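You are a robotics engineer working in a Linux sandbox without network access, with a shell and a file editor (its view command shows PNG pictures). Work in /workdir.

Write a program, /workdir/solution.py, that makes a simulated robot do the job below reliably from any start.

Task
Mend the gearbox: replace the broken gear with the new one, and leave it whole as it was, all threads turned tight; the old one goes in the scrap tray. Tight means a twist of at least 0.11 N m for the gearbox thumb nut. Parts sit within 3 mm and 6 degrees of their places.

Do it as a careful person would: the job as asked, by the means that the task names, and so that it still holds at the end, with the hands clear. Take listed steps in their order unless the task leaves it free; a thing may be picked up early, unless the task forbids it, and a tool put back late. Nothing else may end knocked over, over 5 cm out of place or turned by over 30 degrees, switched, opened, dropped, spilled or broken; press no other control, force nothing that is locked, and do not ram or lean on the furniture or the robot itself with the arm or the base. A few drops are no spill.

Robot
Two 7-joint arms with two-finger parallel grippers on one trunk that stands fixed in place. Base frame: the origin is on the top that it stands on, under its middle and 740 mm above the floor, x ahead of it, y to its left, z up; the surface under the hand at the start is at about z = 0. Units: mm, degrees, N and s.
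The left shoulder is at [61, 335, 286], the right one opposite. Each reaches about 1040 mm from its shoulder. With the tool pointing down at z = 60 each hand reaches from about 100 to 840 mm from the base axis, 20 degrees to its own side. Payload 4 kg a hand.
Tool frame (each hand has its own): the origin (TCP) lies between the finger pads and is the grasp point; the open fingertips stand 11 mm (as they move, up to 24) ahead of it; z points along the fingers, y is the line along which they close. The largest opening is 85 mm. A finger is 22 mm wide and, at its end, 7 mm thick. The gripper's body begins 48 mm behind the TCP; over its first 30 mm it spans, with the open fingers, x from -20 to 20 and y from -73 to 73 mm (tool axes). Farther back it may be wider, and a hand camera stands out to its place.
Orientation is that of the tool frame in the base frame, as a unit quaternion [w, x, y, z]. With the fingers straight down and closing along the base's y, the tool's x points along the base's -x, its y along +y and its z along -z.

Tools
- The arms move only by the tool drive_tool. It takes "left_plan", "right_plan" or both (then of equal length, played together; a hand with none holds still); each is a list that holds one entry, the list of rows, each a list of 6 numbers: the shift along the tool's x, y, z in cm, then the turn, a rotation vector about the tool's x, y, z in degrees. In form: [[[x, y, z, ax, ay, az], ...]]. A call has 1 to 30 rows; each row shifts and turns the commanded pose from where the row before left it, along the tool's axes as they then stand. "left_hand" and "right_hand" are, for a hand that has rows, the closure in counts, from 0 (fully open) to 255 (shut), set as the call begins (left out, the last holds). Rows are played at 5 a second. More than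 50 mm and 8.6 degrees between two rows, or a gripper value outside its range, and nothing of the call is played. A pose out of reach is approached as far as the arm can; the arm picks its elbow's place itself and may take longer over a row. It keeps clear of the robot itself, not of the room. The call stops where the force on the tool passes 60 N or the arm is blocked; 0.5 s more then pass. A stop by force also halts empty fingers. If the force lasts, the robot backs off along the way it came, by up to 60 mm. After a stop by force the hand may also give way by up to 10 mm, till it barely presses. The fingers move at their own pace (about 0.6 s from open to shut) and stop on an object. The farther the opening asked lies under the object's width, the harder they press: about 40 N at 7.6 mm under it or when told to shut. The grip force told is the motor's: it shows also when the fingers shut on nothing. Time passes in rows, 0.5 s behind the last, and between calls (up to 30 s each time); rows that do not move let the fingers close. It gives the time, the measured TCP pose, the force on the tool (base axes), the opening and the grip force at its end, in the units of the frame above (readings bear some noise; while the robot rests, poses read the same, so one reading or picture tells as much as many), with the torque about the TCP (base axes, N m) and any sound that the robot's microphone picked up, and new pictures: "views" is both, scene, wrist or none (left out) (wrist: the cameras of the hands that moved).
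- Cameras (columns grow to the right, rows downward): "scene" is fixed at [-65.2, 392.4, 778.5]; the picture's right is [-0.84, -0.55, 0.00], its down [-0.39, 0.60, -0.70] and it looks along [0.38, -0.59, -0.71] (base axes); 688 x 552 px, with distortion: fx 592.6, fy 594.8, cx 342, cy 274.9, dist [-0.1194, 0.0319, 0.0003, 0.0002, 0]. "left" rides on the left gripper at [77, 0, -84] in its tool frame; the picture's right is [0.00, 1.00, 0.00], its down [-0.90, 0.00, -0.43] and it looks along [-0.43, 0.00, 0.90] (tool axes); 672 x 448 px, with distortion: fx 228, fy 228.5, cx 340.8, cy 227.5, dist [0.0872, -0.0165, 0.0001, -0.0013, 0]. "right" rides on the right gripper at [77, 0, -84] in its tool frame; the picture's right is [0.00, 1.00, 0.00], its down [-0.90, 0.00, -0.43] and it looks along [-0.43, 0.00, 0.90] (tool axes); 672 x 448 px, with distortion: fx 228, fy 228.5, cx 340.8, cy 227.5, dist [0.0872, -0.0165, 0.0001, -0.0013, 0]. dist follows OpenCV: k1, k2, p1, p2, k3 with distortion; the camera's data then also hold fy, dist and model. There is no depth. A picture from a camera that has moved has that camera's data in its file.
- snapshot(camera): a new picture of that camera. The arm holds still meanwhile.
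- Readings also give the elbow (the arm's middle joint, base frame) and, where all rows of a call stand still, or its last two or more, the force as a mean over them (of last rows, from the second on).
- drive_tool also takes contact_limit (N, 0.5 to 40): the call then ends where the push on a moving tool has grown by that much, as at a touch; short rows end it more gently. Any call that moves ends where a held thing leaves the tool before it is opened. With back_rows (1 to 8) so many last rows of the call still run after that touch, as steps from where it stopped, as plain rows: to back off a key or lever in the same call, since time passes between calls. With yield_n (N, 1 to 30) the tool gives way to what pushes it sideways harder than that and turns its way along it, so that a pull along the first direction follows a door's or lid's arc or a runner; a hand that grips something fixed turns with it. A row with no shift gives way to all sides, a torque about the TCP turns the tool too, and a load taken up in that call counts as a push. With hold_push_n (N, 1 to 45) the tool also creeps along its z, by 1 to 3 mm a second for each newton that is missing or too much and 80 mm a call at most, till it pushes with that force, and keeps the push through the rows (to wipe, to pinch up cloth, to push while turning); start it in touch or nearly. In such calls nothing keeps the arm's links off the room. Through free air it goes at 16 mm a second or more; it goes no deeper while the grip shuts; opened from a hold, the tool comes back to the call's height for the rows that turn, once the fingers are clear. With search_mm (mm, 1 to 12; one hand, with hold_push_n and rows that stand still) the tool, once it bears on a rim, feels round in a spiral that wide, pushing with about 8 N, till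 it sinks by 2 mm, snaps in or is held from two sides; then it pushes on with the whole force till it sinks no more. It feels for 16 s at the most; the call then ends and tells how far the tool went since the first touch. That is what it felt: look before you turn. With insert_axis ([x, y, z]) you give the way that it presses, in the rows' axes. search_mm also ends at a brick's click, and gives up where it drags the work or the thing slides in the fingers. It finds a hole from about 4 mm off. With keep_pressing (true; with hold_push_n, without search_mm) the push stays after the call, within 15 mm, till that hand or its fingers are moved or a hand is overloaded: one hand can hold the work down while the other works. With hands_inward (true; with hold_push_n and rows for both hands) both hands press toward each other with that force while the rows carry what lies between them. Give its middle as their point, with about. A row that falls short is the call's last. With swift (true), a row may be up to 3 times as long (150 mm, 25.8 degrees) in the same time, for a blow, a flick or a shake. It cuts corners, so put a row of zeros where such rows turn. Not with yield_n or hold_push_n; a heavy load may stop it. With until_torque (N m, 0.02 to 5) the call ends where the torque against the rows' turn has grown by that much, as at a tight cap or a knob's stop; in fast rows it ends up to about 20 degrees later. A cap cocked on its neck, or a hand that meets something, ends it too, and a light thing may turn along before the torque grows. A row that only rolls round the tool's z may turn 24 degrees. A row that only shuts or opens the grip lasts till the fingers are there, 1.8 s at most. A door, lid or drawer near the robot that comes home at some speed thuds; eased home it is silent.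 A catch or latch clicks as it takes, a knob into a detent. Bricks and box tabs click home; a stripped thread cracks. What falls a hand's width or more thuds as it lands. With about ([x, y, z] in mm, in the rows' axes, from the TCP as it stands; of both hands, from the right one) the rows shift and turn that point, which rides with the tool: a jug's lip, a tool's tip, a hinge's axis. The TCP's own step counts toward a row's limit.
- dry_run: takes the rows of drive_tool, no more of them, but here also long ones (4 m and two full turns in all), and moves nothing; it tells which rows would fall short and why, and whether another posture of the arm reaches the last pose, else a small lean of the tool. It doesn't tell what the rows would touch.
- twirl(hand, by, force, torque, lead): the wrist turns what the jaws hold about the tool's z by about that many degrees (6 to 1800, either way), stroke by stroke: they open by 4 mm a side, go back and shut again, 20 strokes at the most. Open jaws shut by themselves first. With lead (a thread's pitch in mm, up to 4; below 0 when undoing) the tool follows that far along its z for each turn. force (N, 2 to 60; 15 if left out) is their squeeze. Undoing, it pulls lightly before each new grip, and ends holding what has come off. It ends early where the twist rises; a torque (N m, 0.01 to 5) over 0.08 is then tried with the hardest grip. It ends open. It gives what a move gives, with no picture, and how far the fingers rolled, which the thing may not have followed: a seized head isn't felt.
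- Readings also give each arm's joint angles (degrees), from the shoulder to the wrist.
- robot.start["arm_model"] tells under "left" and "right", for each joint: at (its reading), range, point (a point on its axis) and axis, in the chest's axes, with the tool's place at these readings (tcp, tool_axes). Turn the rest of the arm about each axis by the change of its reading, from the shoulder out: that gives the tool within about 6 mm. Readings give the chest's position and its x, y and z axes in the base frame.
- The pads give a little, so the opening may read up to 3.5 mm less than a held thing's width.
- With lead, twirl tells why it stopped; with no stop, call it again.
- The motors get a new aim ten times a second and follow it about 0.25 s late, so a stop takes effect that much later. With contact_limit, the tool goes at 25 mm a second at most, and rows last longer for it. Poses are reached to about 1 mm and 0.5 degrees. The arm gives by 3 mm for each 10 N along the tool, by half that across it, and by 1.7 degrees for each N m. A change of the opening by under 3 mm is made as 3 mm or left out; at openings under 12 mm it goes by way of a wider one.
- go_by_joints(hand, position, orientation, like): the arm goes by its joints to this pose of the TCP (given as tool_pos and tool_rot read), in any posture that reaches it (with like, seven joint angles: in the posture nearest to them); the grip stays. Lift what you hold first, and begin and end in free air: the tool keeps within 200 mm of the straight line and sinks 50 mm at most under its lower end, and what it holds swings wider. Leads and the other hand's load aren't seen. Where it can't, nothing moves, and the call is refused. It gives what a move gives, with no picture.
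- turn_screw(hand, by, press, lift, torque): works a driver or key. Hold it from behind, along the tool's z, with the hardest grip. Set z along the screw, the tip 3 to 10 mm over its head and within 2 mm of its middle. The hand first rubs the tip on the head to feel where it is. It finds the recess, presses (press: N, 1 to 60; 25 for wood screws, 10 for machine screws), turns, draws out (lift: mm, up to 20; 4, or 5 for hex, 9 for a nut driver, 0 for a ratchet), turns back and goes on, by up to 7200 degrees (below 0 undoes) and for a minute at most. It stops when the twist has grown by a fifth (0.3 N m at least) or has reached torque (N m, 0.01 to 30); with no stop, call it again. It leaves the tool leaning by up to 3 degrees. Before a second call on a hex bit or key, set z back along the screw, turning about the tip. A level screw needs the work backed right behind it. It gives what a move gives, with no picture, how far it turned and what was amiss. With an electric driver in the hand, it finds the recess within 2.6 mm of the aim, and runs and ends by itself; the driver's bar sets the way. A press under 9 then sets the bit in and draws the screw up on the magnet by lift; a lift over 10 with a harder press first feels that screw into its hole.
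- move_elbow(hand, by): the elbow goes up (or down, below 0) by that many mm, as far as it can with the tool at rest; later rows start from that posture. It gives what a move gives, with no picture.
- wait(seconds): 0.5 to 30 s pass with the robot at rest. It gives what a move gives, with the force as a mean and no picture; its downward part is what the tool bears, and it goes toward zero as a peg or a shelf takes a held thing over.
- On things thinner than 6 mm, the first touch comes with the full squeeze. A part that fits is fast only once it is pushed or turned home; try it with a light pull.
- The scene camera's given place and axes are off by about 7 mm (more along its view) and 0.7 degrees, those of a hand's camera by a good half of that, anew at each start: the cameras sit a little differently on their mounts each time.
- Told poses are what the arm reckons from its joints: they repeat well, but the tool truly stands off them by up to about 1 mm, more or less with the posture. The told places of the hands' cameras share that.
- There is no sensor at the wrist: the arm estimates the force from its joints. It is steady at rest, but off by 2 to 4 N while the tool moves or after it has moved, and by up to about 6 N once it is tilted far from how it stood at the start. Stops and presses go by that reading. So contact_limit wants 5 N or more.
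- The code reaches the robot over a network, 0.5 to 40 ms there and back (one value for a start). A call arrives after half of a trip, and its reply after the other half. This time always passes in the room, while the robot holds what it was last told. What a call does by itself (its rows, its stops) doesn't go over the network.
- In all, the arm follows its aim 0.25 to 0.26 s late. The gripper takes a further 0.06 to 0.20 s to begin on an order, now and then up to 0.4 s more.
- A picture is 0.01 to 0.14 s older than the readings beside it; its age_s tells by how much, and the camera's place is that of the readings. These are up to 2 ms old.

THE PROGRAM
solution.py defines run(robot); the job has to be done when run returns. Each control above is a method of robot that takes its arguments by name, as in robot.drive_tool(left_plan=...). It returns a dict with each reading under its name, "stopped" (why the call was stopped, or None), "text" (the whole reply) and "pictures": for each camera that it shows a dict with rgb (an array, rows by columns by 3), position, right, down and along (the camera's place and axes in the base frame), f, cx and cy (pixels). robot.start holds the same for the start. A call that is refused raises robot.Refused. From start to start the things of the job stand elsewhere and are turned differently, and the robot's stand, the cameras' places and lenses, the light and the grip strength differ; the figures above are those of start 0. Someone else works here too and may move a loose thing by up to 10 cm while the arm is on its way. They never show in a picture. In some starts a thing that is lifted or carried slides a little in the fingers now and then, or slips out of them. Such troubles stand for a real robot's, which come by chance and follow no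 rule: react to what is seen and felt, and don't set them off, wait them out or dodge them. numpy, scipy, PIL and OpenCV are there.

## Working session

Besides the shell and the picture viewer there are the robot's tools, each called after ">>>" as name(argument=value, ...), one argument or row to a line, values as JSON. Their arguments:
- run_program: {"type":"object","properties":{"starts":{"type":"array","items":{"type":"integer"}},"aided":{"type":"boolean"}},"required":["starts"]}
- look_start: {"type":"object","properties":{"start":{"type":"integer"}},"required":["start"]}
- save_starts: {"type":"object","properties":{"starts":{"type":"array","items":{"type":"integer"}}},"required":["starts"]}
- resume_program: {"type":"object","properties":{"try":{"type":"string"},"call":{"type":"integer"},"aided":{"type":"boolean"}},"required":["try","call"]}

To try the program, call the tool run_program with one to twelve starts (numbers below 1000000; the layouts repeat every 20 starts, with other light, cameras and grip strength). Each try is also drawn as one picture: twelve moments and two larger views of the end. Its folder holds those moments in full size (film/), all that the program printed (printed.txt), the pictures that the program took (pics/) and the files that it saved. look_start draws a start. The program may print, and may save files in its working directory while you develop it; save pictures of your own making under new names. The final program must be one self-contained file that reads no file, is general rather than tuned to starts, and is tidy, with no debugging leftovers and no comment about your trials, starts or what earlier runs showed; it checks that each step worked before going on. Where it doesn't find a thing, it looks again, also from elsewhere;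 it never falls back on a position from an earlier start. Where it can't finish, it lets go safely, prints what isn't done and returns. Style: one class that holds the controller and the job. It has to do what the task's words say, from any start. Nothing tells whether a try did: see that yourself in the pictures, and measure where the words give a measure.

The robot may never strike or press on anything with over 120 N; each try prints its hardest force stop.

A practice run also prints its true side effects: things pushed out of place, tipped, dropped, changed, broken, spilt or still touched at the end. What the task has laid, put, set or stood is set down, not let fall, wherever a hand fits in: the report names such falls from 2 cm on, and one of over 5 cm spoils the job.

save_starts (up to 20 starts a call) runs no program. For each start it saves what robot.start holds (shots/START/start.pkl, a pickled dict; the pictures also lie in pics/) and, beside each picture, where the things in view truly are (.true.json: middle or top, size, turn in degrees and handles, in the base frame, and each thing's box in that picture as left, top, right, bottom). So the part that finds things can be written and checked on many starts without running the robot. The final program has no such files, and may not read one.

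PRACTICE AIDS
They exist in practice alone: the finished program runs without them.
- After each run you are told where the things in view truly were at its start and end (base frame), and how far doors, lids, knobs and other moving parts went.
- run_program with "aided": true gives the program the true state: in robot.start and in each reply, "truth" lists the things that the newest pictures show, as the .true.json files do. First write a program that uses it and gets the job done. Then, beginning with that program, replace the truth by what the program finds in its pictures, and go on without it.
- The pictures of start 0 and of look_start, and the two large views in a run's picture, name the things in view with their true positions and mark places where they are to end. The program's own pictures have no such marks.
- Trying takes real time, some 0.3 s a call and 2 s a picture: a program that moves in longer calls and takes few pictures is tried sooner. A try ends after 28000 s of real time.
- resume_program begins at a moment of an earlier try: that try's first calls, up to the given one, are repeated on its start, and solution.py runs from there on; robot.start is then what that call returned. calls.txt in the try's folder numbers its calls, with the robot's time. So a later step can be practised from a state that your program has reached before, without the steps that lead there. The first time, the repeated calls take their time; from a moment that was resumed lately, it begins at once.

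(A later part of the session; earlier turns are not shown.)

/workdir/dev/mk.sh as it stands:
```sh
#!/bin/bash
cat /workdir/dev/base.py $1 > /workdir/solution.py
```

View /workdir/dev/a.png

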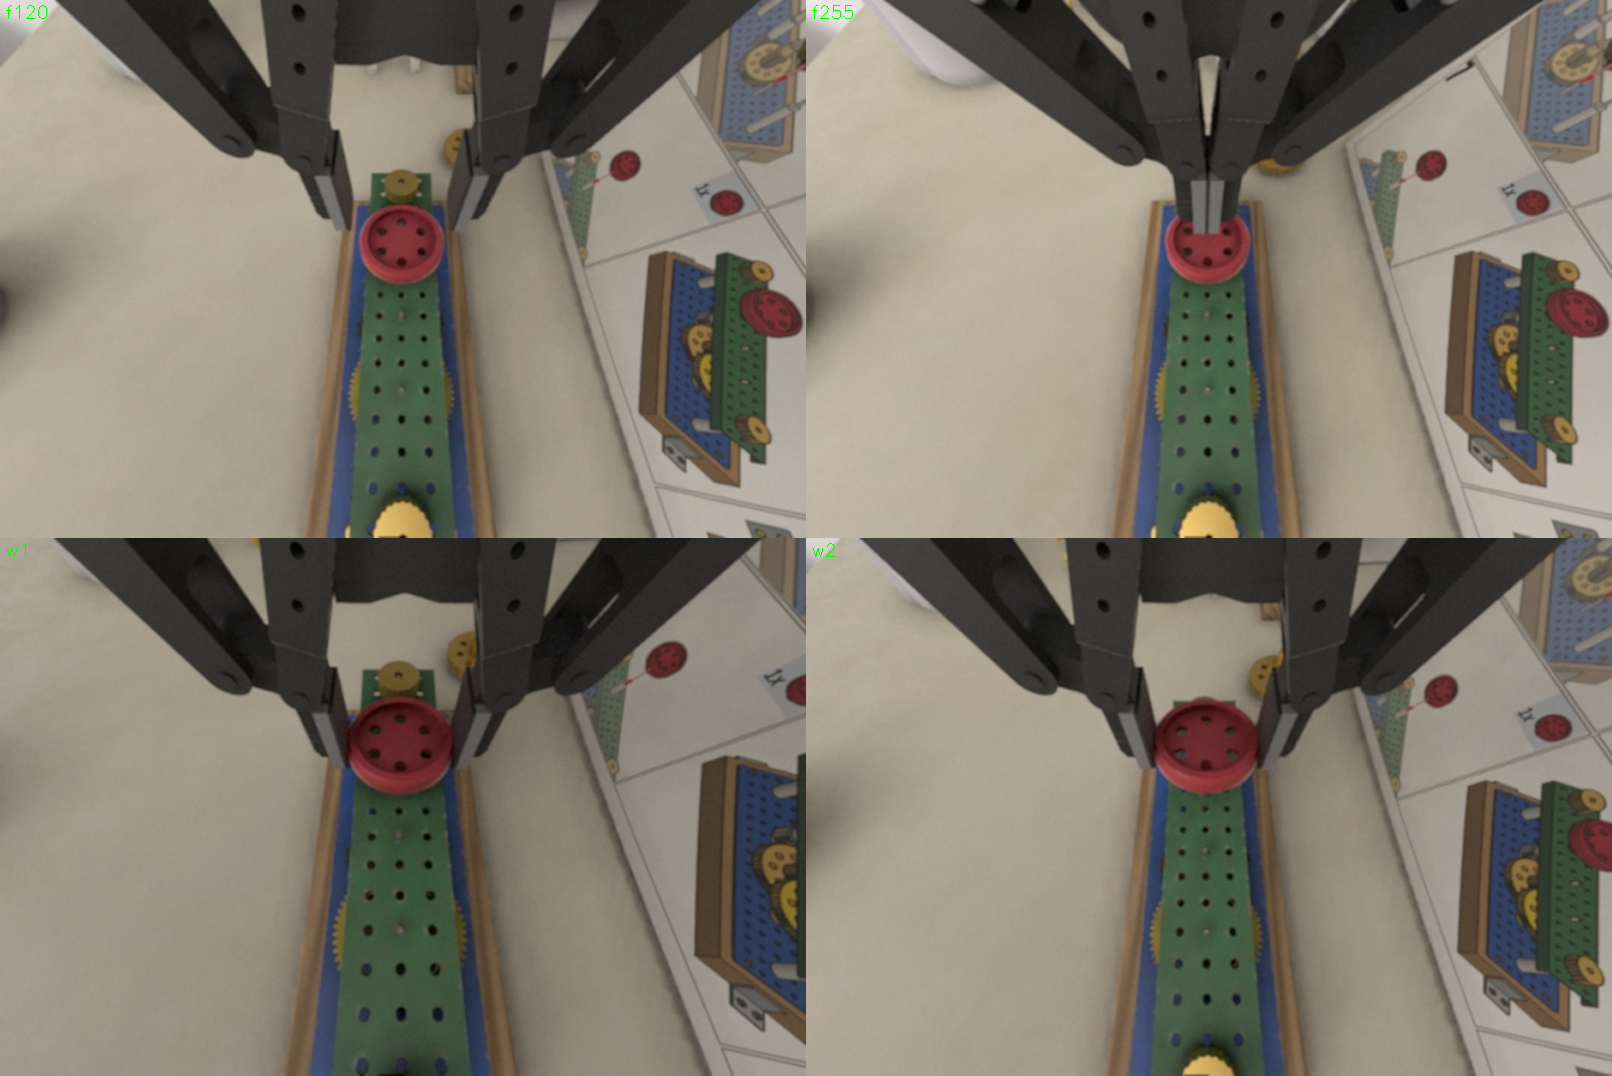

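View /workdir/runs/003_start0/film.png

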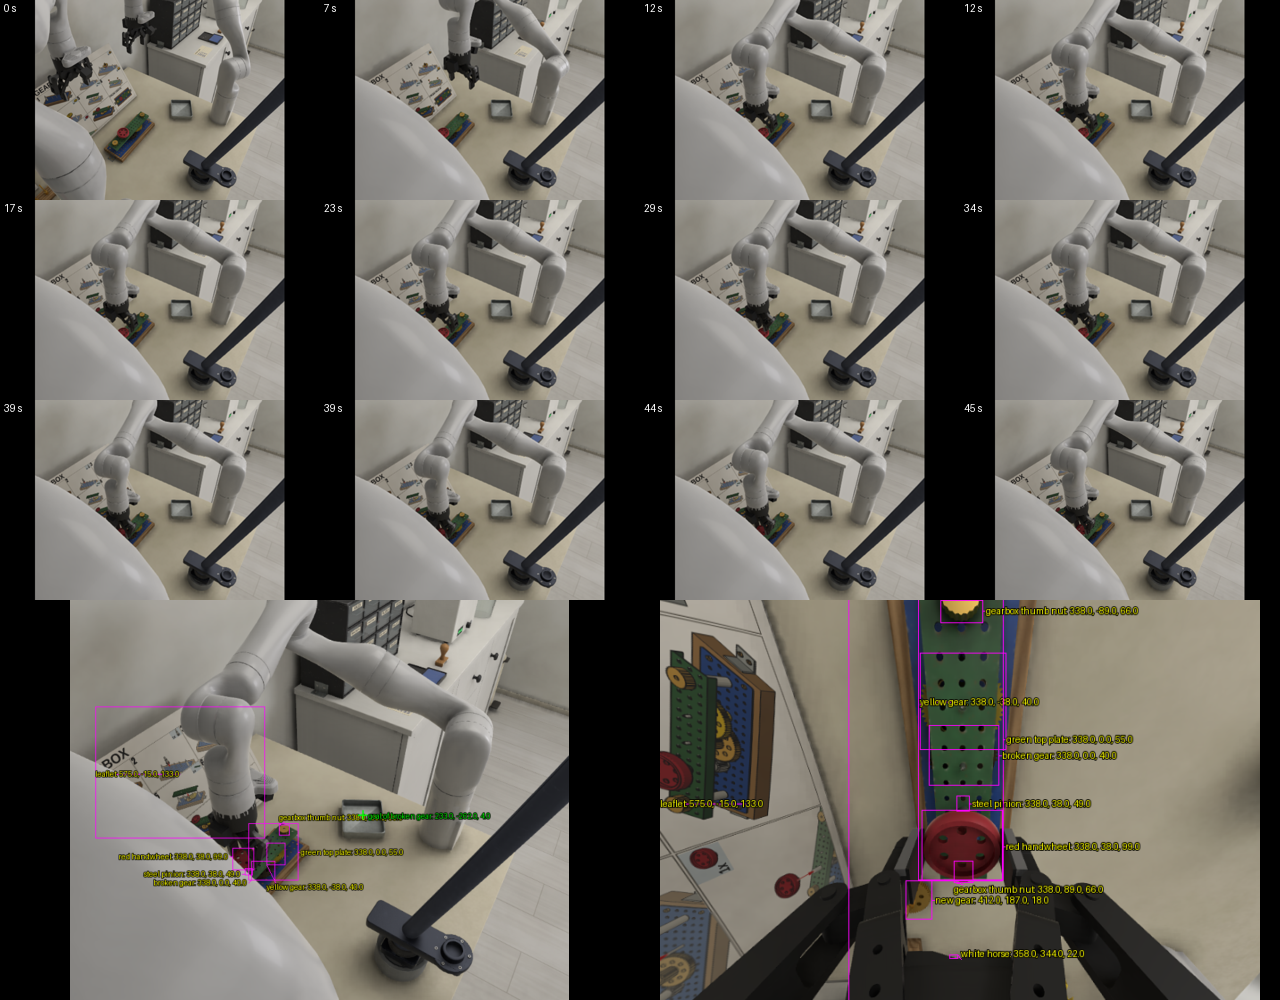

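```bash
cd /workdir; cat > dev/base.py <<'E'
import numpy as np, cv2, pickle
from scipy.spatial.transform import Rotation as Rot
np.set_printoptions(precision=2,suppress=True,linewidth=200)
DOWN=np.diag([-1.,1,-1])
def quat(q): return Rot.from_quat([q[1],q[2],q[3],q[0]]).as_matrix()
def toq(R):
    q=Rot.from_matrix(R).as_quat(); return [float(q[3]),*map(float,q[:3])]
def Rz(a): return Rot.from_euler('z',a,degrees=True).as_matrix()
def Ry(a): return Rot.from_euler('y',a,degrees=True).as_matrix()
def Rx(a): return Rot.from_euler('x',a,degrees=True).as_matrix()
def Y(a): return Rz(a)@DOWN
def cnt(w): return int(np.clip(round(255*(1-w/85.)),0,255))
def extra(res):
    for l in res['text'].split('\n'):
        if not any(l.startswith(k) for k in ['left_','right_','chest','time','left joints','right joints','truth']): print('    TEXT',l[:400])
class B:
    def __init__(s,robot):
        s.r=robot; s.last=robot.start; s.n=0; s.cmd={}
        for h in ('left','right'): s.sync(h)
    def sync(s,h): s.cmd[h]=s.pose(h)
    def pose(s,h): return np.array(s.last[h+'_tool_pos'],float),quat(s.last[h+'_tool_rot'])
    def note(s,res,h,tag=''):
        s.last=res
        p,R=s.pose(h); c,C=s.cmd[h]
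        yaw=np.degrees(np.arctan2(-R[0,1],R[1,1]))
        print(tag,res['time'],h[0],p,'yaw %.1f'%yaw,'e',np.round(p-c,1),np.round(Rot.from_matrix(R@C.T).as_rotvec(degrees=True),1),'F',res[h+'_ft_force'],'T',res[h+'_wrist_torque'],'w',res[h+'_grip_width'],res[h+'_gripper_force'],res['stopped'] or '')
        extra(res)
        return res
    def rows(s,h,p,R,step=40,ang=8):
        p0,R0=s.cmd[h]
        rv=Rot.from_matrix(R0.T@R).as_rotvec(degrees=True)
        n=max(1,int(np.ceil(max(np.linalg.norm(p-p0)/step,np.linalg.norm(rv)/ang))))
        dR=Rot.from_rotvec(rv/n,degrees=True).as_matrix(); out=[]
        for i in range(n):
            out.append([*map(float,R0.T@(p-p0)/n/10),*map(float,rv/n)]); R0=R0@dR
        return out
    def go(s,h,p,R=None,grip=None,step=40,ang=8,still=0,**k):
        R=s.cmd[h][1] if R is None else R
        p=np.array(p,float)
        rows=s.rows(h,p,R,step,ang)+[[0]*6]*still
        s.cmd[h]=(p,R)
        while rows:
            a={h+'_plan':[rows[:30]]}; rows=rows[30:]
            if grip is not None: a[h+'_hand']=int(grip)
            res=s.note(s.r.drive_tool(**a,**k),h,'go')
            if res['stopped'] or 'hold_push_n' in k: s.sync(h); break
        return res
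    def up(s,h,z,**k):
        return s.go(h,[*s.cmd[h][0][:2],z],**k)
    def jgo(s,h,p,R):
        s.cmd[h]=(np.array(p,float),R)
        return s.note(s.r.go_by_joints(hand=h,position=[float(v) for v in p],orientation=toq(R),like=s.last[h+'_joint angles']),h,'jgo')
    def grip(s,h,c,n=1):
        return s.note(s.r.drive_tool(**{h+'_plan':[[[0]*6]*n],h+'_hand':int(c)}),h,'grip')
    def twirl(s,h,**k):
        res=s.note(s.r.twirl(hand=h,**k),h,'twirl'); s.sync(h); return res
    def snap(s,h,name=None,show=()):
        res=s.r.snapshot(camera=h); pic=res['pictures'][h]
        s.n+=1
        pickle.dump({'pic':pic,'truth':res.get('truth'),'pose':s.pose(h if h!='scene' else 'left'),'last':{k:v for k,v in s.last.items() if k not in('pictures','truth')}},open(f'v_{name or s.n}.pkl','wb'))
        s.t=res.get('truth') or []
        for x in s.t:
            if any(n in x['name'] for n in show) and 'centre' in x: print('    TRUTH',x['name'],x['centre'],x['yaw'],x['tilt'])
        return pic
E
cat > dev/e3.py <<'E'
def run(robot):
    b=B(robot); h='right'
    W=Y(-90)
    b.go('left',[300,380,330],DOWN)
    b.go(h,[338,-100,250],W); print(b.last['right_joint angles'])
    b.go(h,[338,38,130],W)
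    r=robot.dry_run(right_plan=[[[0,0,0,0,0,0]]]); print(r)
    r=robot.dry_run(right_plan=[[[30,17.8,10,0,0,0]]]); print(r)
    rng=np.random.default_rng(0)
    for i in range(6): b.go(h,np.array([338,38,130])+rng.normal(size=3)*10,W)
    for i in range(4): b.go(h,np.array([338,38,130])+rng.normal(size=3)*10,W,step=2,still=3)
    for i in range(3): b.jgo(h,np.array([338,38,130])+rng.normal(size=3)*10,W); b.grip(h,0)
    for i in range(6):
        b.go(h,np.array([338,38,130])+rng.normal(size=3)*10,W)
        rows=[];prev=np.zeros(6)
        for k in range(12):
            a=(1-(k+1)/12)*(-1)**k
            cur=np.array([.2,.2,.2,1.,1.,1.])*a
            rows.append(list(map(float,cur-prev))); prev=cur
        b.note(robot.drive_tool(right_plan=[rows]),h,'dither')
    b.go(h,[338,38,130],W,grip=cnt(58))
    b.go(h,[338,38,93],W,step=10); b.snap(h,'w0')
    b.grip(h,255); b.snap(h,'w1',['wheel'])
    b.up(h,120,step=2); b.snap(h,'w2',['wheel','pinion'])
    b.up(h,140)
    b.go(h,[240,130,140]); b.up(h,40);b.snap(h,'w3',['wheel']); b.up(h,25,step=3,contact_limit=6)
    b.snap(h,'w4',['wheel'])
    b.grip(h,cnt(60)); b.up(h,60);b.snap(h,'w5',['wheel'])
    b.up(h,130)
    b.go(h,[338,38,110],Y(-90)); b.snap(h,'p0',['pinion'])
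    b.go(h,[338,89,110],Y(-90),grip=cnt(34))
    b.up(h,86,step=10); b.snap(h,'n0',['nut'])
    b.twirl(h,by=-180,force=40,lead=-1)
    print(b.last['right_joint angles'])
    b.snap(h,'n1',['nut'])
E
dev/mk.sh dev/e3.py
```

```text
(no output)
```

>>> run_program(
  starts=[0],
  aided=true,
)

```text
start 0: the program ran to its end; ended at 95 s after 57 calls; force stops 0; side effects: none; picture: runs/004_start0/film.png
truly, at the start (base frame, mm): steel pinion middle [338.0, 38.0, 49.0], turned -90.0 degrees; new gear middle [412.0, 187.0, 18.0], turned -40.0 degrees; yellow gear middle [338.0, -38.0, 40.0], turned -90.0 degrees; green top plate middle [338.0, 0.0, 55.0], turned -90.0 degrees; gearbox thumb nut middle [338.0, 89.0, 66.0], turned -90.0 degrees; gearbox thumb nut middle [338.0, -89.0, 66.0], turned -90.0 degrees; red handwheel middle [338.0, 38.0, 74.0], turned -90.0 degrees; broken gear middle [338.0, 0.0, 40.0], turned -90.0 degrees; scrap tray top [233.0, -262.0, 4.0], turned -57.0 degrees; leaflet middle [575.0, -15.0, 133.0], turned -91.0 degrees; brass pole middle [428.0, 299.0, 47.0], turned -90.0 degrees; brass pole middle [428.0, 337.0, 47.0], turned -90.0 degrees; scrap tray middle [233.0, -262.0, 12.0], turned -57.0 degrees; white horse middle [358.0, 344.0, 22.0], turned -97.0 degrees; brass pole middle [428.0, 375.0, 47.0], turned -90.0 degrees; white horse middle [303.0, 340.0, 22.0], turned -87.0 degrees
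truly, at the end (base frame, mm): steel pinion middle [338.0, 38.0, 49.0], turned -91.0 degrees; new gear middle [412.0, 187.0, 18.0], turned -40.0 degrees; yellow gear middle [338.0, -38.0, 40.0], turned -90.0 degrees; green top plate middle [338.0, 0.0, 55.0], turned -90.0 degrees; gearbox thumb nut middle [338.0, 89.0, 66.0], turned 90.0 degrees; gearbox thumb nut middle [338.0, -89.0, 66.0], turned -90.0 degrees; red handwheel middle [241.0, 130.0, 11.0], turned -90.0 degrees; broken gear middle [338.0, 0.0, 40.0], turned -90.0 degrees; scrap tray top [233.0, -262.0, 4.0], turned -57.0 degrees; brass pole middle [428.0, 299.0, 47.0], turned -90.0 degrees; leaflet middle [575.0, -15.0, 133.0], turned -91.0 degrees; white horse middle [303.0, 340.0, 22.0], turned -87.0 degrees; white horse middle [358.0, 344.0, 22.0], turned -97.0 degrees; brass pole middle [428.0, 337.0, 47.0], turned -90.0 degrees; white horse middle [245.0, 365.0, 22.0], turned -95.0 degrees; brass pole middle [428.0, 375.0, 47.0], turned -90.0 degrees
2] yaw -90.1 e [-0.7  0.1  0.2] [ 0.1 -0.2 -0.1] F [-0.2, 0.9, -1.2] T [0.04, 0.08, -0.09] w 47.9 39.7 
    TEXT heard: pop
    TRUTH steel pinion [338.0, 38.0, 49.0] -91.0 0
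    TRUTH red handwheel [338.0, 38.0, 100.0] -90.0 0
go 61.1 r [338.2  38.1 140.2] yaw -90.1 e [0.2 0.1 0.2] [ 0.1 -0.2 -0.1] F [1.0, 0.1, -1.2] T [0.1, 0.18, 0.0] w 47.9 39.6 
go 62.4 r [239.6 129.9 139.2] yaw -90.1 e [-0.4 -0.1 -0.8] [ 0.1 -0.1 -0.1] F [-0.1, 0.2, -0.7] T [0.0, 0.12, -0.08] w 47.9 39.8 
go 63.5 r [239.9 130.   39.2] yaw -90.0 e [-0.1  0.  -0.8] [ 0.2  0.  -0. ] F [0.3, 1.1, -0.9] T [-0.08, 0.16, 0.04] w 47.9 39.4 
    TRUTH red handwheel [241.0, 130.0, 20.0] -90.0 1
go 65.2 r [240.2 130.2  30.3] yaw -90.0 e [0.2 0.2 5.3] [ 0.2  0.  -0. ] F [1.1, 0.9, -0.2] T [-0.05, 0.33, 0.01] w 47.9 39.8 stopped in row 5 (right hand): the force on the tool changed by as much as was asked; the commanded pose now lies on the row's line, as far along as the tool got
    TEXT stopped in row 5 (right hand): the force on the tool changed by as much as was asked; the commanded pose now lies on the row's line, as far along as the tool got
    TRUTH red handwheel [241.0, 130.0, 11.0] -90.0 1
grip 66.1 r [240.2 130.2  30.2] yaw -90.0 e [ 0.   0.  -0.1] [0. 0. 0.] F [1.5, 1.0, -0.9] T [-0.03, 0.33, 0.01] w 59.8 0.0 
go 66.8 r [240.7 129.8  60.7] yaw -90.0 e [ 0.5 -0.4  0.7] [0.2 0.  0. ] F [0.7, 0.4, -0.3] T [0.03, 0.22, -0.01] w 59.8 0.1 
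    TRUTH red handwheel [241.0, 130.0, 11.0] -90.0 0
go 67.9 r [240.3 130.1 130. ] yaw -90.0 e [ 0.1 -0.1  0. ] [0.2 0.  0. ] F [-0.1, 1.0, -0.9] T [-0.13, 0.11, -0.02] w 59.8 0.1 
go 69.3 r [337.4  38.1 110.6] yaw -90.0 e [-0.6  0.1  0.6] [ 0.1 -0.1 -0. ] F [1.4, 1.8, 0.4] T [-0.2, 0.25, 0.09] w 59.8 0.1 
    TRUTH steel pinion [338.0, 38.0, 49.0] -91.0 0
go 70.3 r [338.1  88.3 109.3] yaw -90.1 e [ 0.1 -0.7 -0.7] [-0.2 -0.  -0.1] F [0.0, 0.9, -0.2] T [-0.06, 0.06, 0.06] w 33.5 0.0 
go 71.5 r [337.6  88.7  85.8] yaw -90.0 e [-0.4 -0.3 -0.2] [ 0.  -0.2 -0. ] F [-0.2, 0.2, -0.5] T [-0.03, 0.06, -0.02] w 33.5 0.1 
    TRUTH gearbox thumb nut [338.0, 89.0, 66.0] -90.0 0
    TRUTH gearbox thumb nut [338.0, -89.0, 66.0] -90.0 0
twirl 95.3 r [337.2  88.6  86.7] yaw -90.0 e [-0.8 -0.4  0.7] [-0.2  0.1 -0. ] F [0.3, -0.2, -0.6] T [-0.04, 0.17, 0.0] w 34.6 0.0 
    TEXT fingers rolled: -180.0
    TEXT strokes: 3
[39.9, 43.6, -27.3, 91.5, 24.0, 51.1, 13.8]
    TRUTH gearbox thumb nut [338.0, 89.0, 66.0] 90.0 0
    TRUTH gearbox thumb nut [338.0, -89.0, 66.0] -90.0 0
```

```bash
cd /workdir; head -48 $(ls -d runs/* | tail -1)/printed.txt
```

```text
go 3.7 l [299.6 379.7 330.2] yaw -0.1 e [-0.4 -0.3  0.2] [-0.3 -0.1 -0.1] F [-0.2, -1.1, 1.7] T [0.25, 0.06, -0.09] w 85.3 0.2 
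go 6.6 r [ 338.1 -100.   250.6] yaw -90.1 e [0.1 0.  0.6] [-0.2 -0.  -0.1] F [0.8, -0.3, -0.1] T [0.15, 0.18, -0.01] w 85.3 0.1 
[1.3, 16.6, -48.3, 104.2, 13.7, 65.4, 35.7]
go 8.8 r [337.8  37.8 130.8] yaw -89.8 e [-0.2 -0.2  0.8] [-0.2 -0.   0.2] F [-0.4, 0.0, -1.3] T [0.08, -0.06, -0.04] w 85.3 0.1 
{'stopped': None, 'text': 'every row is in reach', 'every row is in reach': '', 'truth': [{'name': 'steel pinion', 'centre': [338.0, 38.0, 49.0], 'size': [18.0, 18.0, 55.0], 'yaw': -90.0, 'tilt': 0, 'foot_top_z': [22.0, 77.0]}, {'name': 'new gear', 'centre': [412.0, 187.0, 18.0], 'size': [56.0, 56.0, 36.0], 'yaw': -40.0, 'tilt': 0, 'foot_top_z': [0.0, 36.0]}, {'name': 'yellow gear', 'centre': [338.0, -38.0, 40.0], 'size': [56.0, 56.0, 36.0], 'yaw': -90.0, 'tilt': 0, 'foot_top_z': [22.0, 58.0]}, {'name': 'green top plate', 'centre': [338.0, 0.0, 55.0], 'size': [216.0, 44.0, 10.0], 'yaw': -90.0, 'tilt': 0, 'foot_top_z': [51.0, 60.0]}, {'name': 'gearbox thumb nut', 'centre': [338.0, 89.0, 66.0], 'size': [23.0, 23.0, 12.0], 'yaw': -90.0, 'tilt': 0, 'foot_top_z': [60.0, 72.0]}, {'name': 'gearbox thumb nut', 'centre': [338.0, -89.0, 66.0], 'size': [23.0, 23.0, 12.0], 'yaw': -90.0, 'tilt': 0, 'foot_top_z': [60.0, 72.0]}, {'name': 'red handwheel', 'centre': [338.0, 38.0, 74.0], 'size': [48.0, 48.0, 21.0], 'yaw': -90.0, 'tilt': 0, 'foot_top_z': [63.0, 84.0]}, {'name': 'broken gear', 'centre': [338.0, 0.0, 40.0], 'size': [56.0, 56.0, 36.0], 'yaw': -90.0, 'tilt': 0, 'foot_top_z': [22.0, 58.0]}, {'name': 'scrap tray', 'top': [233.0, -262.0, 4.0], 'size': [100.0, 90.0], 'yaw': -57.0}, {'name': 'leaflet', 'centre': [575.0, -15.0, 133.0], 'size': [420.0, 193.0, 265.0], 'yaw': -91.0, 'tilt': 0, 'foot_top_z': [0.0, 265.0]}, {'name': 'brass pole', 'centre': [428.0, 299.0, 47.0], 'size': [12.0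, 12.0, 84.0], 'yaw': -90.0, 'tilt': 0, 'foot_top_z': [5.0, 89.0]}, {'name': 'white horse', 'centre': [303.0, 340.0, 22.0], 'size': [56.0, 12.0, 44.0], 'yaw': -87.0, 'tilt': 0, 'foot_top_z': [0.0, 44.0]}, {'name': 'white horse', 'centre': [245.0, 365.0, 22.0], 'size': [56.0, 12.0, 44.0], 'yaw': -95.0, 'tilt': 0, 'foot_top_z': [0.0, 44.0]}, {'name': 'white horse', 'centre': [298.0, 440.0, 22.0], 'size': [56.0, 12.0, 44.0], 'yaw': -81.0, 'tilt': 0, 'foot_top_z': [0.0, 44.0]}, {'name': 'white horse', 'centre': [358.0, 344.0, 22.0], 'size': [56.0, 12.0, 44.0], 'yaw': -97.0, 'tilt': 0, 'foot_top_z': [0.0, 44.0]}, {'name': 'white horse', 'centre': [353.0, 444.0, 22.0], 'size': [56.0, 12.0, 44.0], 'yaw': -86.0, 'tilt': 0, 'foot_top_z': [0.0, 44.0]}], 'pictures': {}}
{'stopped': None, 'text': 'right hand would fall short: row 1 (row 1: joint 4 at its end (1 is at the shoulder); short by 79.0 mm and 0.0 degrees; no clear posture reaches the last pose from here; it does with the tool turned by [21.0, -21.0, 0.0] degrees about the base axes)', 'right hand would fall short': 'row 1 (row 1: joint 4 at its end (1 is at the shoulder); short by 79.0 mm and 0.0 degrees; no clear posture reaches the last pose from here; it does with the tool turned by [21.0, -21.0, 0.0] degrees about the base axes)', 'truth': [{'name': 'steel pinion', 'centre': [338.0, 38.0, 49.0], 'size': [18.0, 18.0, 55.0], 'yaw': -90.0, 'tilt': 0, 'foot_top_z': [22.0, 77.0]}, {'name': 'new gear', 'centre': [412.0, 187.0, 18.0], 'size': [56.0, 56.0, 36.0], 'yaw': -40.0, 'tilt': 0, 'foot_top_z': [0.0, 36.0]}, {'name': 'yellow gear', 'centre': [338.0, -38.0, 40.0], 'size': [56.0, 56.0, 36.0], 'yaw': -90.0, 'tilt': 0, 'foot_top_z': [22.0, 58.0]}, {'name': 'green top plate', 'centre': [338.0, 0.0, 55.0], 'size': [216.0, 44.0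, 10.0], 'yaw': -90.0, 'tilt': 0, 'foot_top_z': [51.0, 60.0]}, {'name': 'gearbox thumb nut', 'centre': [338.0, 89.0, 66.0], 'size': [23.0, 23.0, 12.0], 'yaw': -90.0, 'tilt': 0, 'foot_top_z': [60.0, 72.0]}, {'name': 'gearbox thumb nut', 'centre': [338.0, -89.0, 66.0], 'size': [23.0, 23.0, 12.0], 'yaw': -90.0, 'tilt': 0, 'foot_top_z': [60.0, 72.0]}, {'name': 'red handwheel', 'centre': [338.0, 38.0, 74.0], 'size': [48.0, 48.0, 21.0], 'yaw': -90.0, 'tilt': 0, 'foot_top_z': [63.0, 84.0]}, {'name': 'broken gear', 'centre': [338.0, 0.0, 40.0], 'size': [56.0, 56.0, 36.0], 'yaw': -90.0, 'tilt': 0, 'foot_top_z': [22.0, 58.0]}, {'name': 'scrap tray', 'top': [233.0, -262.0, 4.0], 'size': [100.0, 90.0], 'yaw': -57.0}, {'name': 'leaflet', 'centre': [575.0, -15.0, 133.0], 'size': [420.0, 193.0, 265.0], 'yaw': -91.0, 'tilt': 0, 'foot_top_z': [0.0, 265.0]}, {'name': 'brass pole', 'centre': [428.0, 299.0, 47.0], 'size': [12.0, 12.0, 84.0], 'yaw': -90.0, 'tilt': 0, 'foot_top_z': [5.0, 89.0]}, {'name': 'white horse', 'centre': [303.0, 340.0, 22.0], 'size': [56.0, 12.0, 44.0], 'yaw': -87.0, 'tilt': 0, 'foot_top_z': [0.0, 44.0]}, {'name': 'white horse', 'centre': [245.0, 365.0, 22.0], 'size': [56.0, 12.0, 44.0], 'yaw': -95.0, 'tilt': 0, 'foot_top_z': [0.0, 44.0]}, {'name': 'white horse', 'centre': [298.0, 440.0, 22.0], 'size': [56.0, 12.0, 44.0], 'yaw': -81.0, 'tilt': 0, 'foot_top_z': [0.0, 44.0]}, {'name': 'white horse', 'centre': [358.0, 344.0, 22.0], 'size': [56.0, 12.0, 44.0], 'yaw': -97.0, 'tilt': 0, 'foot_top_z': [0.0, 44.0]}, {'name': 'white horse', 'centre': [353.0, 444.0, 22.0], 'size': [56.0, 12.0, 44.0], 'yaw': -86.0, 'tilt': 0, 'foot_top_z': [0.0, 44.0]}], 'pictures': {}}
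go 10.3 r [339.   36.1 136.8] yaw -89.8 e [-0.3 -0.6  0.4] [-0.2 -0.   0.2] F [-0.1, -0.1, 0.3] T [0.02, 0.06, -0.14] w 85.3 0.0 
go 11.0 r [339.2  32.9 133.3] yaw -89.8 e [ 0.2  0.3 -0.3] [-0.2 -0.   0.2] F [0.2, 1.2, 0.1] T [-0.08, 0.09, -0.02] w 85.3 0.1 
go 11.9 r [350.4  47.9 123. ] yaw -89.8 e [-0.6  0.4  0. ] [-0.1  0.1  0.2] F [-0.8, -0.1, 0.0] T [-0.02, -0.06, 0.01] w 85.3 0.0 
go 12.6 r [325.   30.8 130.7] yaw -89.9 e [-0.3 -1.   0.3] [ 0.1 -0.1  0.1] F [0.1, 0.0, 0.3] T [0.06, 0.15, -0.02] w 85.3 0.1 
go 13.5 r [314.4  35.8 117.3] yaw -89.9 e [-0.3 -0.  -0.2] [-0.1  0.1  0.1] F [0.0, 0.4, -1.1] T [0.02, 0.1, 0.04] w 85.3 0.0 
go 14.2 r [330.2  32.3 126.9] yaw -89.8 e [-0.5 -0.3  0.1] [-0.   0.2  0.2] F [-1.3, 2.0, -0.9] T [-0.32, -0.08, -0.02] w 85.3 0.0 
go 17.3 r [340.9  48.5 129.4] yaw -89.8 e [-1.2  0.1  0.7] [-0.2 -0.   0.2] F [-1.5, 0.3, -0.5] T [0.02, -0.08, 0.02] w 85.3 0.0 
go 20.6 r [351.2  31.1 133.5] yaw -89.8 e [-0.5 -0.2 -0. ] [-0.2 -0.   0.2] F [-0.1, 1.2, -0.6] T [-0.25, 0.14, -0.02] w 85.3 0.0 
go 23.3 r [346.5  38.2 121.9] yaw -89.8 e [-0.5 -0.7 -0.7] [-0.2 -0.   0.2] F [-0.2, -0.5, 0.1] T [0.13, 0.15, 0.01] w 85.3 0.0 
go 26.6 r [328.3  32.3 132.2] yaw -89.8 e [-0.5 -1.1 -0. ] [-0.2 -0.   0.2] F [-0.3, 0.5, -0.4] T [0.0, -0.01, 0.04] w 85.3 0.1 
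jgo 27.4 r [327.9  35.9 127.7] yaw -89.8 e [-0.  -0.  -0.7] [-0.1  0.1  0.2] F [-0.3, 0.8, 0.0] T [-0.15, 0.04, 0.01] w 85.3 0.0 
grip 28.1 r [328.1  35.8 127.9] yaw -89.8 e [ 0.2 -0.1 -0.5] [-0.2 -0.   0.2] F [-0.4, 0.8, 0.1] T [-0.16, 0.03, 0.02] w 85.3 0.0 
jgo 28.9 r [343.3  40.  133.4] yaw -89.8 e [-0.1 -0.1 -0.2] [-0.1  0.1  0.2] F [-0.7, -1.1, -0.3] T [0.15, 0.01, -0.04] w 85.3 0.0 
grip 29.6 r [343.2  39.8 133.4] yaw -89.8 e [-0.2 -0.3 -0.2] [-0.2 -0.   0.2] F [-0.7, -1.3, -0.3] T [0.17, 0.0, -0.02] w 85.3 0.1 
jgo 30.4 r [330.7  36.7 137.7] yaw -89.8 e [-0.8 -0.  -0.1] [-0.2 -0.   0.2] F [-0.6, 0.1, 0.5] T [0.08, 0.04, -0.09] w 85.3 0.1 
grip 31.1 r [331.   36.9 137.8] yaw -89.9 e [-0.5  0.2 -0. ] [-0.1 -0.1  0.1] F [-0.6, 0.2, 0.4] T [0.07, 0.06, -0.09] w 85.3 0.1 
go 31.9 r [352.5  25.  145. ] yaw -89.8 e [-0.4 -0.4 -0.1] [-0.   0.2  0.2] F [0.0, 1.0, -0.4] T [-0.11, 0.08, -0.04] w 85.3 0.1 
dither 34.8 r [353.1  25.  145. ] yaw -89.8 e [ 0.2 -0.4 -0.1] [-0.   0.2  0.2] F [-0.1, -0.8, -1.3] T [0.25, 0.12, -0.02] w 85.3 0.0 
go 35.5 r [350.9  45.5 131.9] yaw -89.8 e [-0.6 -0.3 -0.7] [-0.1  0.1  0.2] F [-0.5, 0.4, -0.4] T [-0.03, 0.01, 0.04] w 85.3 0.0 
dither 38.4 r [351.7  45.8 132.4] yaw -90.0 e [ 0.2 -0.  -0.2] [ 0.  0. -0.] F [1.1, 0.3, -0.6] T [0.07, 0.15, 0.03] w 85.3 0.1 
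go 39.1 r [334.4  52.3 150. ] yaw -90.0 e [-0.5 -0.3  0.4] [-0.1 -0.1 -0. ] F [0.0, 0.5, -0.8] T [0.14, 0.04, -0.01] w 85.3 0.0 
dither 42.0 r [334.7  52.7 149.3] yaw -90.0 e [-0.2  0.1 -0.3] [ 0.  0. -0.] F [0.6, 0.3, 0.7] T [-0.01, 0.07, 0.03] w 85.3 0.0 
go 42.7 r [355.8  51.4 133. ] yaw -90.0 e [-0.2  0.2 -0.6] [-0.   0.2 -0. ] F [0.6, 0.1, 0.0] T [0.06, 0.19, 0.01] w 85.3 0.1 
dither 45.6 r [356.1  51.3 133.7] yaw -90.0 e [0.1 0.1 0.1] [-0.2 -0.  -0. ] F [0.3, 1.0, -0.1] T [-0.15, 0.07, -0.01] w 85.3 0.1 
go 46.4 r [325.5  37.4 136.2] yaw -90.0 e [-0.4 -0.6 -0.4] [ 0.  -0.2 -0. ] F [-0.3, 1.6, -0.4] T [-0.1, 0.12, -0.02] w 85.3 0.0 
dither 49.3 r [326.   37.5 136.2] yaw -90.0 e [ 0.1 -0.5 -0.4] [-0.2 -0.  -0. ] F [0.6, 0.1, -1.6] T [0.01, 0.17, 0.05] w 85.3 0.2 
go 50.0 r [324.8  41.7 134.2] yaw -90.0 e [-0.3 -0.3 -0.1] [-0.2 -0.  -0. ] F [0.0, -0.2, -1.1] T [0.09, 0.05, 0.08] w 85.3 0.1 
dither 52.9 r [325.3  41.8 134.3] yaw -90.2 e [ 0.2 -0.2  0. ] [ 0.  -0.2 -0.2] F [0.0, -0.1, -0.7] T [0.16, 0.05, 0.01] w 85.3 0.2 
go 54.1 r [337.3  37.8 129.8] yaw -90.2 e [-0.7 -0.2 -0.2] [ 0.  -0.2 -0.2] F [0.1, 1.2, -2.4] T [-0.08, 0.14, 0.05] w 58.3 0.1 
go 55.4 r [338.1  38.3  92.6] yaw -90.2 e [ 0.1  0.3 -0.4] [ 0.  -0.2 -0.2] F [0.6, 1.3, -0.4] T [-0.13, 0.11, 0.11] w 58.3 0.0 
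grip 57.0 r [337.8  38.2  93.3] yaw -90.1 e [-0.2  0.2  0.3] [ 0.1 -0.2 -0.1] F [0.6, 1.7, -1.3] T [-0.13, 0.22, 0.03] w 47.9 40.3 
    TRUTH red handwheel [339.0, 38.0, 74.0] -90.0 0
go 60.4 r [337.3  38.1 120.2] yaw -90.1 e [-0.7  0.1  0.2] [ 0.1 -0.2 -0.1] F [-0.2, 0.9, -1.2] T [0.04, 0.08, -0.09] w 47.9 39.7 
    TEXT heard: pop
    TRUTH steel pinion [338.0, 38.0, 49.0] -91.0 0
    TRUTH red handwheel [338.0, 38.0, 100.0] -90.0 0
go 61.1 r [338.2  38.1 140.2] yaw -90.1 e [0.2 0.1 0.2] [ 0.1 -0.2 -0.1] F [1.0, 0.1, -1.2] T [0.1, 0.18, 0.0] w 47.9 39.6 
go 62.4 r [239.6 129.9 139.2] yaw -90.1 e [-0.4 -0.1 -0.8] [ 0.1 -0.1 -0.1] F [-0.1, 0.2, -0.7] T [0.0, 0.12, -0.08] w 47.9 39.8 
go 63.5 r [239.9 130.   39.2] yaw -90.0 e [-0.1  0.  -0.8] [ 0.2  0.  -0. ] F [0.3, 1.1, -0.9] T [-0.08, 0.16, 0.04] w 47.9 39.4 
    TRUTH red handwheel [241.0, 130.0, 20.0] -90.0 1
go 65.2 r [240.2 130.2  30.3] yaw -90.0 e [0.2 0.2 5.3] [ 0.2  0.  -0. ] F [1.1, 0.9, -0.2] T [-0.05, 0.33, 0.01] w 47.9 39.8 stopped in row 5 (right hand): the force on the tool changed by as much as was asked; the commanded pose now lies on the row's line, as far along as the tool got
    TEXT stopped in row 5 (right hand): the force on the tool changed by as much as was asked; the commanded pose now lies on the row's line, as far along as the tool got
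```

```bash
cd /workdir; tail -3 runs/004_start0/calls.txt; cat > dev/e4.py <<'E'
def run(robot):
    b=B(robot); h='right'
    W=Y(-90)
    for i in range(4):
        r=b.twirl(h,by=-720,force=30,lead=-1)
        b.snap(h,f'n{i}',['nut'])
        if r['right_grip_width']<26: break
    b.up(h,110,step=3); b.snap(h,'held',['nut'])
    b.go(h,[240,60,110],W); b.up(h,36); b.up(h,20,step=3,contact_limit=5); b.snap(h,'set',['nut'])
    b.grip(h,cnt(34)); b.up(h,60); b.snap(h,'set2',['nut']); b.up(h,110)
    b.go(h,[338,89,110],W); b.snap(h,'stud')
    b.go(h,[338,-89,110],W); b.up(h,86,step=10)
    r=b.twirl(h,by=-1800,force=30,lead=-1)
    b.snap(h,f'm',['nut'])
E
dev/mk.sh dev/e4.py
```

```text
55 71.5 s snapshot
56 95.3 s twirl
57 95.3 s snapshot
```

>>> resume_program(
  try="004_start0",
  call=57,
  aided=true,
)

```text
start 0: the program ran to its end; ended at 386 s after 22 calls; force stops 0; side effects: none; picture: runs/005_start0/film.png
truly, at the start (base frame, mm): steel pinion middle [338.0, 38.0, 49.0], turned -90.0 degrees; new gear middle [412.0, 187.0, 18.0], turned -40.0 degrees; yellow gear middle [338.0, -38.0, 40.0], turned -90.0 degrees; green top plate middle [338.0, 0.0, 55.0], turned -90.0 degrees; gearbox thumb nut middle [338.0, 89.0, 66.0], turned -90.0 degrees; gearbox thumb nut middle [338.0, -89.0, 66.0], turned -90.0 degrees; red handwheel middle [338.0, 38.0, 74.0], turned -90.0 degrees; broken gear middle [338.0, 0.0, 40.0], turned -90.0 degrees; scrap tray top [233.0, -262.0, 4.0], turned -57.0 degrees; leaflet middle [575.0, -15.0, 133.0], turned -91.0 degrees; brass pole middle [428.0, 299.0, 47.0], turned -90.0 degrees; brass pole middle [428.0, 337.0, 47.0], turned -90.0 degrees; scrap tray middle [233.0, -262.0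, 12.0], turned -57.0 degrees; white horse middle [358.0, 344.0, 22.0], turned -97.0 degrees; brass pole middle [428.0, 375.0, 47.0], turned -90.0 degrees; white horse middle [303.0, 340.0, 22.0], turned -87.0 degrees
truly, at the end (base frame, mm): steel pinion middle [338.0, 38.0, 49.0], turned -91.0 degrees; new gear middle [412.0, 187.0, 18.0], turned -40.0 degrees; yellow gear middle [338.0, -38.0, 40.0], turned -90.0 degrees; green top plate middle [338.0, 0.0, 55.0], turned -90.0 degrees; gearbox thumb nut middle [241.0, 60.0, 6.0], turned -96.0 degrees; gearbox thumb nut middle [338.0, -89.0, 68.0], turned 79.0 degrees; red handwheel middle [241.0, 130.0, 11.0], turned -90.0 degrees; broken gear middle [338.0, 0.0, 40.0], turned -90.0 degrees; scrap tray top [233.0, -262.0, 4.0], turned -57.0 degrees; scrap tray middle [233.0, -262.0, 12.0], turned -57.0 degrees; leaflet middle [575.0, -15.0, 133.0], turned -91.0 degrees; white horse middle [303.0, 340.0, 22.0], turned -87.0 degrees; white horse middle [245.0, 365.0, 22.0], turned -95.0 degrees; white horse middle [298.0, 440.0, 22.0], turned -81.0 degrees; white horse middle [358.0, 344.0, 22.0], turned -97.0 degrees; white horse middle [353.0, 444.0, 22.0], turned -86.0 degrees
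is still held
    TEXT fingers rolled: -710.0
    TEXT strokes: 5
    TEXT stopped: it has come off its thread and is still held
    TRUTH gearbox thumb nut [338.0, 89.0, 76.0] 73.0 3
    TRUTH gearbox thumb nut [338.0, -89.0, 66.0] -90.0 0
go 296.5 r [338.1  88.4 110.2] yaw 79.1 e [0.7 0.2 0.2] [0. 0. 0.] F [0.2, 0.6, -1.4] T [-0.09, 0.11, -0.06] w 22.3 39.8 
    TRUTH gearbox thumb nut [339.0, 89.0, 88.0] 73.0 2
    TRUTH gearbox thumb nut [338.0, -89.0, 66.0] -90.0 0
go 301.4 r [240.1  59.1 109.7] yaw -89.8 e [ 0.1 -0.9 -0.3] [0.2 0.  0.2] F [-0.3, 0.1, -0.8] T [-0.02, 0.02, -0.1] w 22.3 39.8 
go 302.4 r [240.4  59.9  35.5] yaw -89.6 e [ 0.4 -0.1 -0.5] [ 0.1 -0.1  0.4] F [0.3, -0.1, -0.6] T [0.11, 0.04, 0.02] w 22.3 40.1 
go 303.9 r [240.6  59.6  27.8] yaw -89.6 e [ 0.6 -0.4  7.8] [0.2 0.  0.4] F [-0.7, -0.1, 0.6] T [-0.01, -0.03, 0.12] w 22.3 39.9 stopped in row 5 (right hand): the force on the tool changed by as much as was asked; the commanded pose now lies on the row's line, as far along as the tool got
    TEXT stopped in row 5 (right hand): the force on the tool changed by as much as was asked; the commanded pose now lies on the row's line, as far along as the tool got
    TRUTH gearbox thumb nut [241.0, 60.0, 6.0] -96.0 2
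    TRUTH gearbox thumb nut [338.0, -89.0, 66.0] -90.0 0
grip 304.8 r [240.6  59.6  27.7] yaw -89.6 e [ 0.   0.  -0.1] [-0.2 -0.   0. ] F [-0.7, 0.0, 0.1] T [0.0, -0.03, 0.12] w 34.6 0.1 
go 305.5 r [240.1  59.5  60.2] yaw -89.6 e [-0.5 -0.1  0.2] [-0.1 -0.1 -0. ] F [0.7, 1.9, -0.8] T [-0.22, 0.16, 0.01] w 34.6 0.0 
    TRUTH gearbox thumb nut [241.0, 60.0, 6.0] -96.0 0
    TRUTH gearbox thumb nut [338.0, -89.0, 66.0] -90.0 0
go 306.5 r [240.8  59.6 110. ] yaw -89.6 e [0.2 0.  0. ] [-0.1 -0.1 -0. ] F [1.3, 0.3, -0.2] T [-0.01, 0.25, -0.1] w 34.6 0.1 
go 308.3 r [337.4  89.3 110.5] yaw -90.2 e [-0.6  0.3  0.5] [ 0.1 -0.1 -0.2] F [-0.2, 1.3, -0.7] T [-0.16, -0.05, 0.03] w 34.6 0.0 
go 310.6 r [337.1 -88.4 109.8] yaw -90.2 e [-0.9  0.6 -0.2] [ 0.2  0.  -0.2] F [-0.5, 1.1, -0.8] T [-0.13, 0.03, 0.09] w 34.6 0.1 
go 311.7 r [337.2 -88.6  85.7] yaw -90.2 e [-0.8  0.4 -0.3] [ 0.2  0.  -0.2] F [-0.4, 0.6, 1.1] T [-0.1, -0.06, 0.07] w 34.6 0.0 
twirl 385.7 r [337.3 -88.8  87.9] yaw 79.3 e [-0.7  0.2  1.9] [ -0.7   0.2 169.3] F [-0.3, -0.1, -1.0] T [0.05, 0.01, 0.0] w 34.6 0.0 
    TEXT fingers rolled: -890.0
    TEXT strokes: 6
    TRUTH gearbox thumb nut [241.0, 60.0, 6.0] -96.0 0
    TRUTH gearbox thumb nut [338.0, -89.0, 68.0] 79.0 0
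```

```bash
cd /workdir; head -30 $(ls -d runs/* | tail -1)/printed.txt
```

```text
twirl 166.6 r [337.6  88.2  88.9] yaw -90.6 e [ 0.2 -0.6  2.2] [ 0.3  0.6 -0.6] F [1.0, 1.2, -0.7] T [-0.06, 0.24, 0.15] w 34.6 0.1 
    TEXT fingers rolled: -720.0
    TEXT strokes: 6
    TRUTH gearbox thumb nut [338.0, 89.0, 68.0] 89.0 0
    TRUTH gearbox thumb nut [338.0, -89.0, 66.0] -90.0 0
twirl 237.1 r [337.8  89.   90.8] yaw -90.9 e [0.2 0.8 1.9] [ 0.2  0.6 -0.2] F [0.1, 0.2, -0.4] T [0.06, 0.16, -0.04] w 34.6 0.1 
    TEXT fingers rolled: -720.0
    TEXT strokes: 6
    TRUTH gearbox thumb nut [338.0, 89.0, 70.0] 86.0 0
    TRUTH gearbox thumb nut [338.0, -89.0, 66.0] -90.0 0
twirl 295.0 r [337.4  88.2  97.8] yaw 79.1 e [-0.4 -0.8  7. ] [  3.1   0.  170. ] F [-0.6, 0.3, -1.7] T [0.16, -0.12, 0.0] w 22.3 39.4 it has come off its thread and is still held
    TEXT fingers rolled: -710.0
    TEXT strokes: 5
    TEXT stopped: it has come off its thread and is still held
    TRUTH gearbox thumb nut [338.0, 89.0, 76.0] 73.0 3
    TRUTH gearbox thumb nut [338.0, -89.0, 66.0] -90.0 0
go 296.5 r [338.1  88.4 110.2] yaw 79.1 e [0.7 0.2 0.2] [0. 0. 0.] F [0.2, 0.6, -1.4] T [-0.09, 0.11, -0.06] w 22.3 39.8 
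    TRUTH gearbox thumb nut [339.0, 89.0, 88.0] 73.0 2
    TRUTH gearbox thumb nut [338.0, -89.0, 66.0] -90.0 0
go 301.4 r [240.1  59.1 109.7] yaw -89.8 e [ 0.1 -0.9 -0.3] [0.2 0.  0.2] F [-0.3, 0.1, -0.8] T [-0.02, 0.02, -0.1] w 22.3 39.8 
go 302.4 r [240.4  59.9  35.5] yaw -89.6 e [ 0.4 -0.1 -0.5] [ 0.1 -0.1  0.4] F [0.3, -0.1, -0.6] T [0.11, 0.04, 0.02] w 22.3 40.1 
go 303.9 r [240.6  59.6  27.8] yaw -89.6 e [ 0.6 -0.4  7.8] [0.2 0.  0.4] F [-0.7, -0.1, 0.6] T [-0.01, -0.03, 0.12] w 22.3 39.9 stopped in row 5 (right hand): the force on the tool changed by as much as was asked; the commanded pose now lies on the row's line, as far along as the tool got
    TEXT stopped in row 5 (right hand): the force on the tool changed by as much as was asked; the commanded pose now lies on the row's line, as far along as the tool got
    TRUTH gearbox thumb nut [241.0, 60.0, 6.0] -96.0 2
    TRUTH gearbox thumb nut [338.0, -89.0, 66.0] -90.0 0
grip 304.8 r [240.6  59.6  27.7] yaw -89.6 e [ 0.   0.  -0.1] [-0.2 -0.   0. ] F [-0.7, 0.0, 0.1] T [0.0, -0.03, 0.12] w 34.6 0.1 
go 305.5 r [240.1  59.5  60.2] yaw -89.6 e [-0.5 -0.1  0.2] [-0.1 -0.1 -0. ] F [0.7, 1.9, -0.8] T [-0.22, 0.16, 0.01] w 34.6 0.0 
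    TRUTH gearbox thumb nut [241.0, 60.0, 6.0] -96.0 0
    TRUTH gearbox thumb nut [338.0, -89.0, 66.0] -90.0 0
go 306.5 r [240.8  59.6 110. ] yaw -89.6 e [0.2 0.  0. ] [-0.1 -0.1 -0. ] F [1.3, 0.3, -0.2] T [-0.01, 0.25, -0.1] w 34.6 0.1 
```

```bash
cd /workdir; tail -5 runs/005_start0/calls.txt; cat >> dev/base.py <<'E'
    def raw(s,h,rows,grip=None,tag='raw',**k):
        p,R=s.cmd[h]
        for r in rows:
            p=p+R@np.array(r[:3])*10; R=R@Rot.from_rotvec(r[3:],degrees=True).as_matrix()
        s.cmd[h]=(p,R)
        a={h+'_plan':[[list(map(float,r)) for r in rows]]}
        if grip is not None: a[h+'_hand']=int(grip)
        res=s.note(s.r.drive_tool(**a,**k),h,tag)
        if res['stopped'] or 'hold_push_n' in k: s.sync(h)
        return res
    def dither(s,h,n=8):
        rows=[];prev=np.zeros(6)
        for k in range(n):
            a=(1-(k+1)/n)*(-1)**k
            cur=np.array([.15,.15,.15,.7,.7,.7])*a
            rows.append(list(map(float,cur-prev))); prev=cur
        c=s.cmd[h]; r=s.raw(h,rows,tag='dith'); return r
Z=[0]*6
E
cat > dev/e5.py <<'E'
def run(robot):
    b=B(robot); h='right'
    W=Y(-90)
    b.raw(h,[[0,0,0,0,0,21]]*9)
    b.jgo(h,[337.5,-89,88],Y(-120))
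    for i in range(9):
        b.raw(h,[Z]*3+[[0,0,0,0,0,-20]]*10+[[0,0,-.3,0,0,0]],grip=cnt(17),tag='turn')
        print(b.last['right_joint angles'])
        if b.cmd[h][0][2]-b.pose(h)[0][2]<1.0 and b.last['right_ft_force'][2]>-3: break
        b.raw(h,[[0,0,.245,0,0,0]]+[Z]*2+[[0,0,0,0,0,20]]*10,grip=cnt(32),tag='back')
    b.snap(h,'off',['nut'])
    b.up(h,110,step=3); b.snap(h,'held',['nut'])
    b.go(h,[240,10,110],W); b.up(h,36); b.up(h,20,step=3,contact_limit=5); b.snap(h,'set',['nut'])
    b.grip(h,cnt(34)); b.up(h,60); b.snap(h,'set2',['nut']); b.up(h,110)
    b.go(h,[338,0,110],W,grip=cnt(56)); b.snap(h,'plate0')
    b.up(h,71,step=10); b.dither(h); b.snap(h,'plate1')
    b.grip(h,255); b.snap(h,'plate2',['plate'])
    b.up(h,85,step=2); b.snap(h,'plate3',['plate','pinion','gear'])
    b.up(h,120,step=3); b.snap(h,'plate4',['plate','pinion'])
    b.go(h,[165,0,120]); b.up(h,32); b.up(h,15,step=3,contact_limit=5); b.snap(h,'plate5',['plate'])
    b.grip(h,cnt(56)); b.up(h,60); b.snap(h,'plate6',['plate']); b.up(h,120)
    b.go(h,[338,0,110],W,grip=0); b.snap(h,'open0')
    b.go(h,[338,-38,95],W); b.snap(h,'open1')
    b.go(h,[338,-20,110],Y(0)); b.snap(h,'open2')
    b.go(h,[338,-20,110],Y(0)); 
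    R=Ry(-50)@DOWN
    b.go(h,[310,-10,110],R); b.snap(h,'open3')
    b.go(h,[338,-38,110],W)
E
dev/mk.sh dev/e5.py
```

```text
75 308.3 s snapshot
76 310.6 s drive_tool
77 311.7 s drive_tool
78 385.7 s twirl
79 385.7 s snapshot
```

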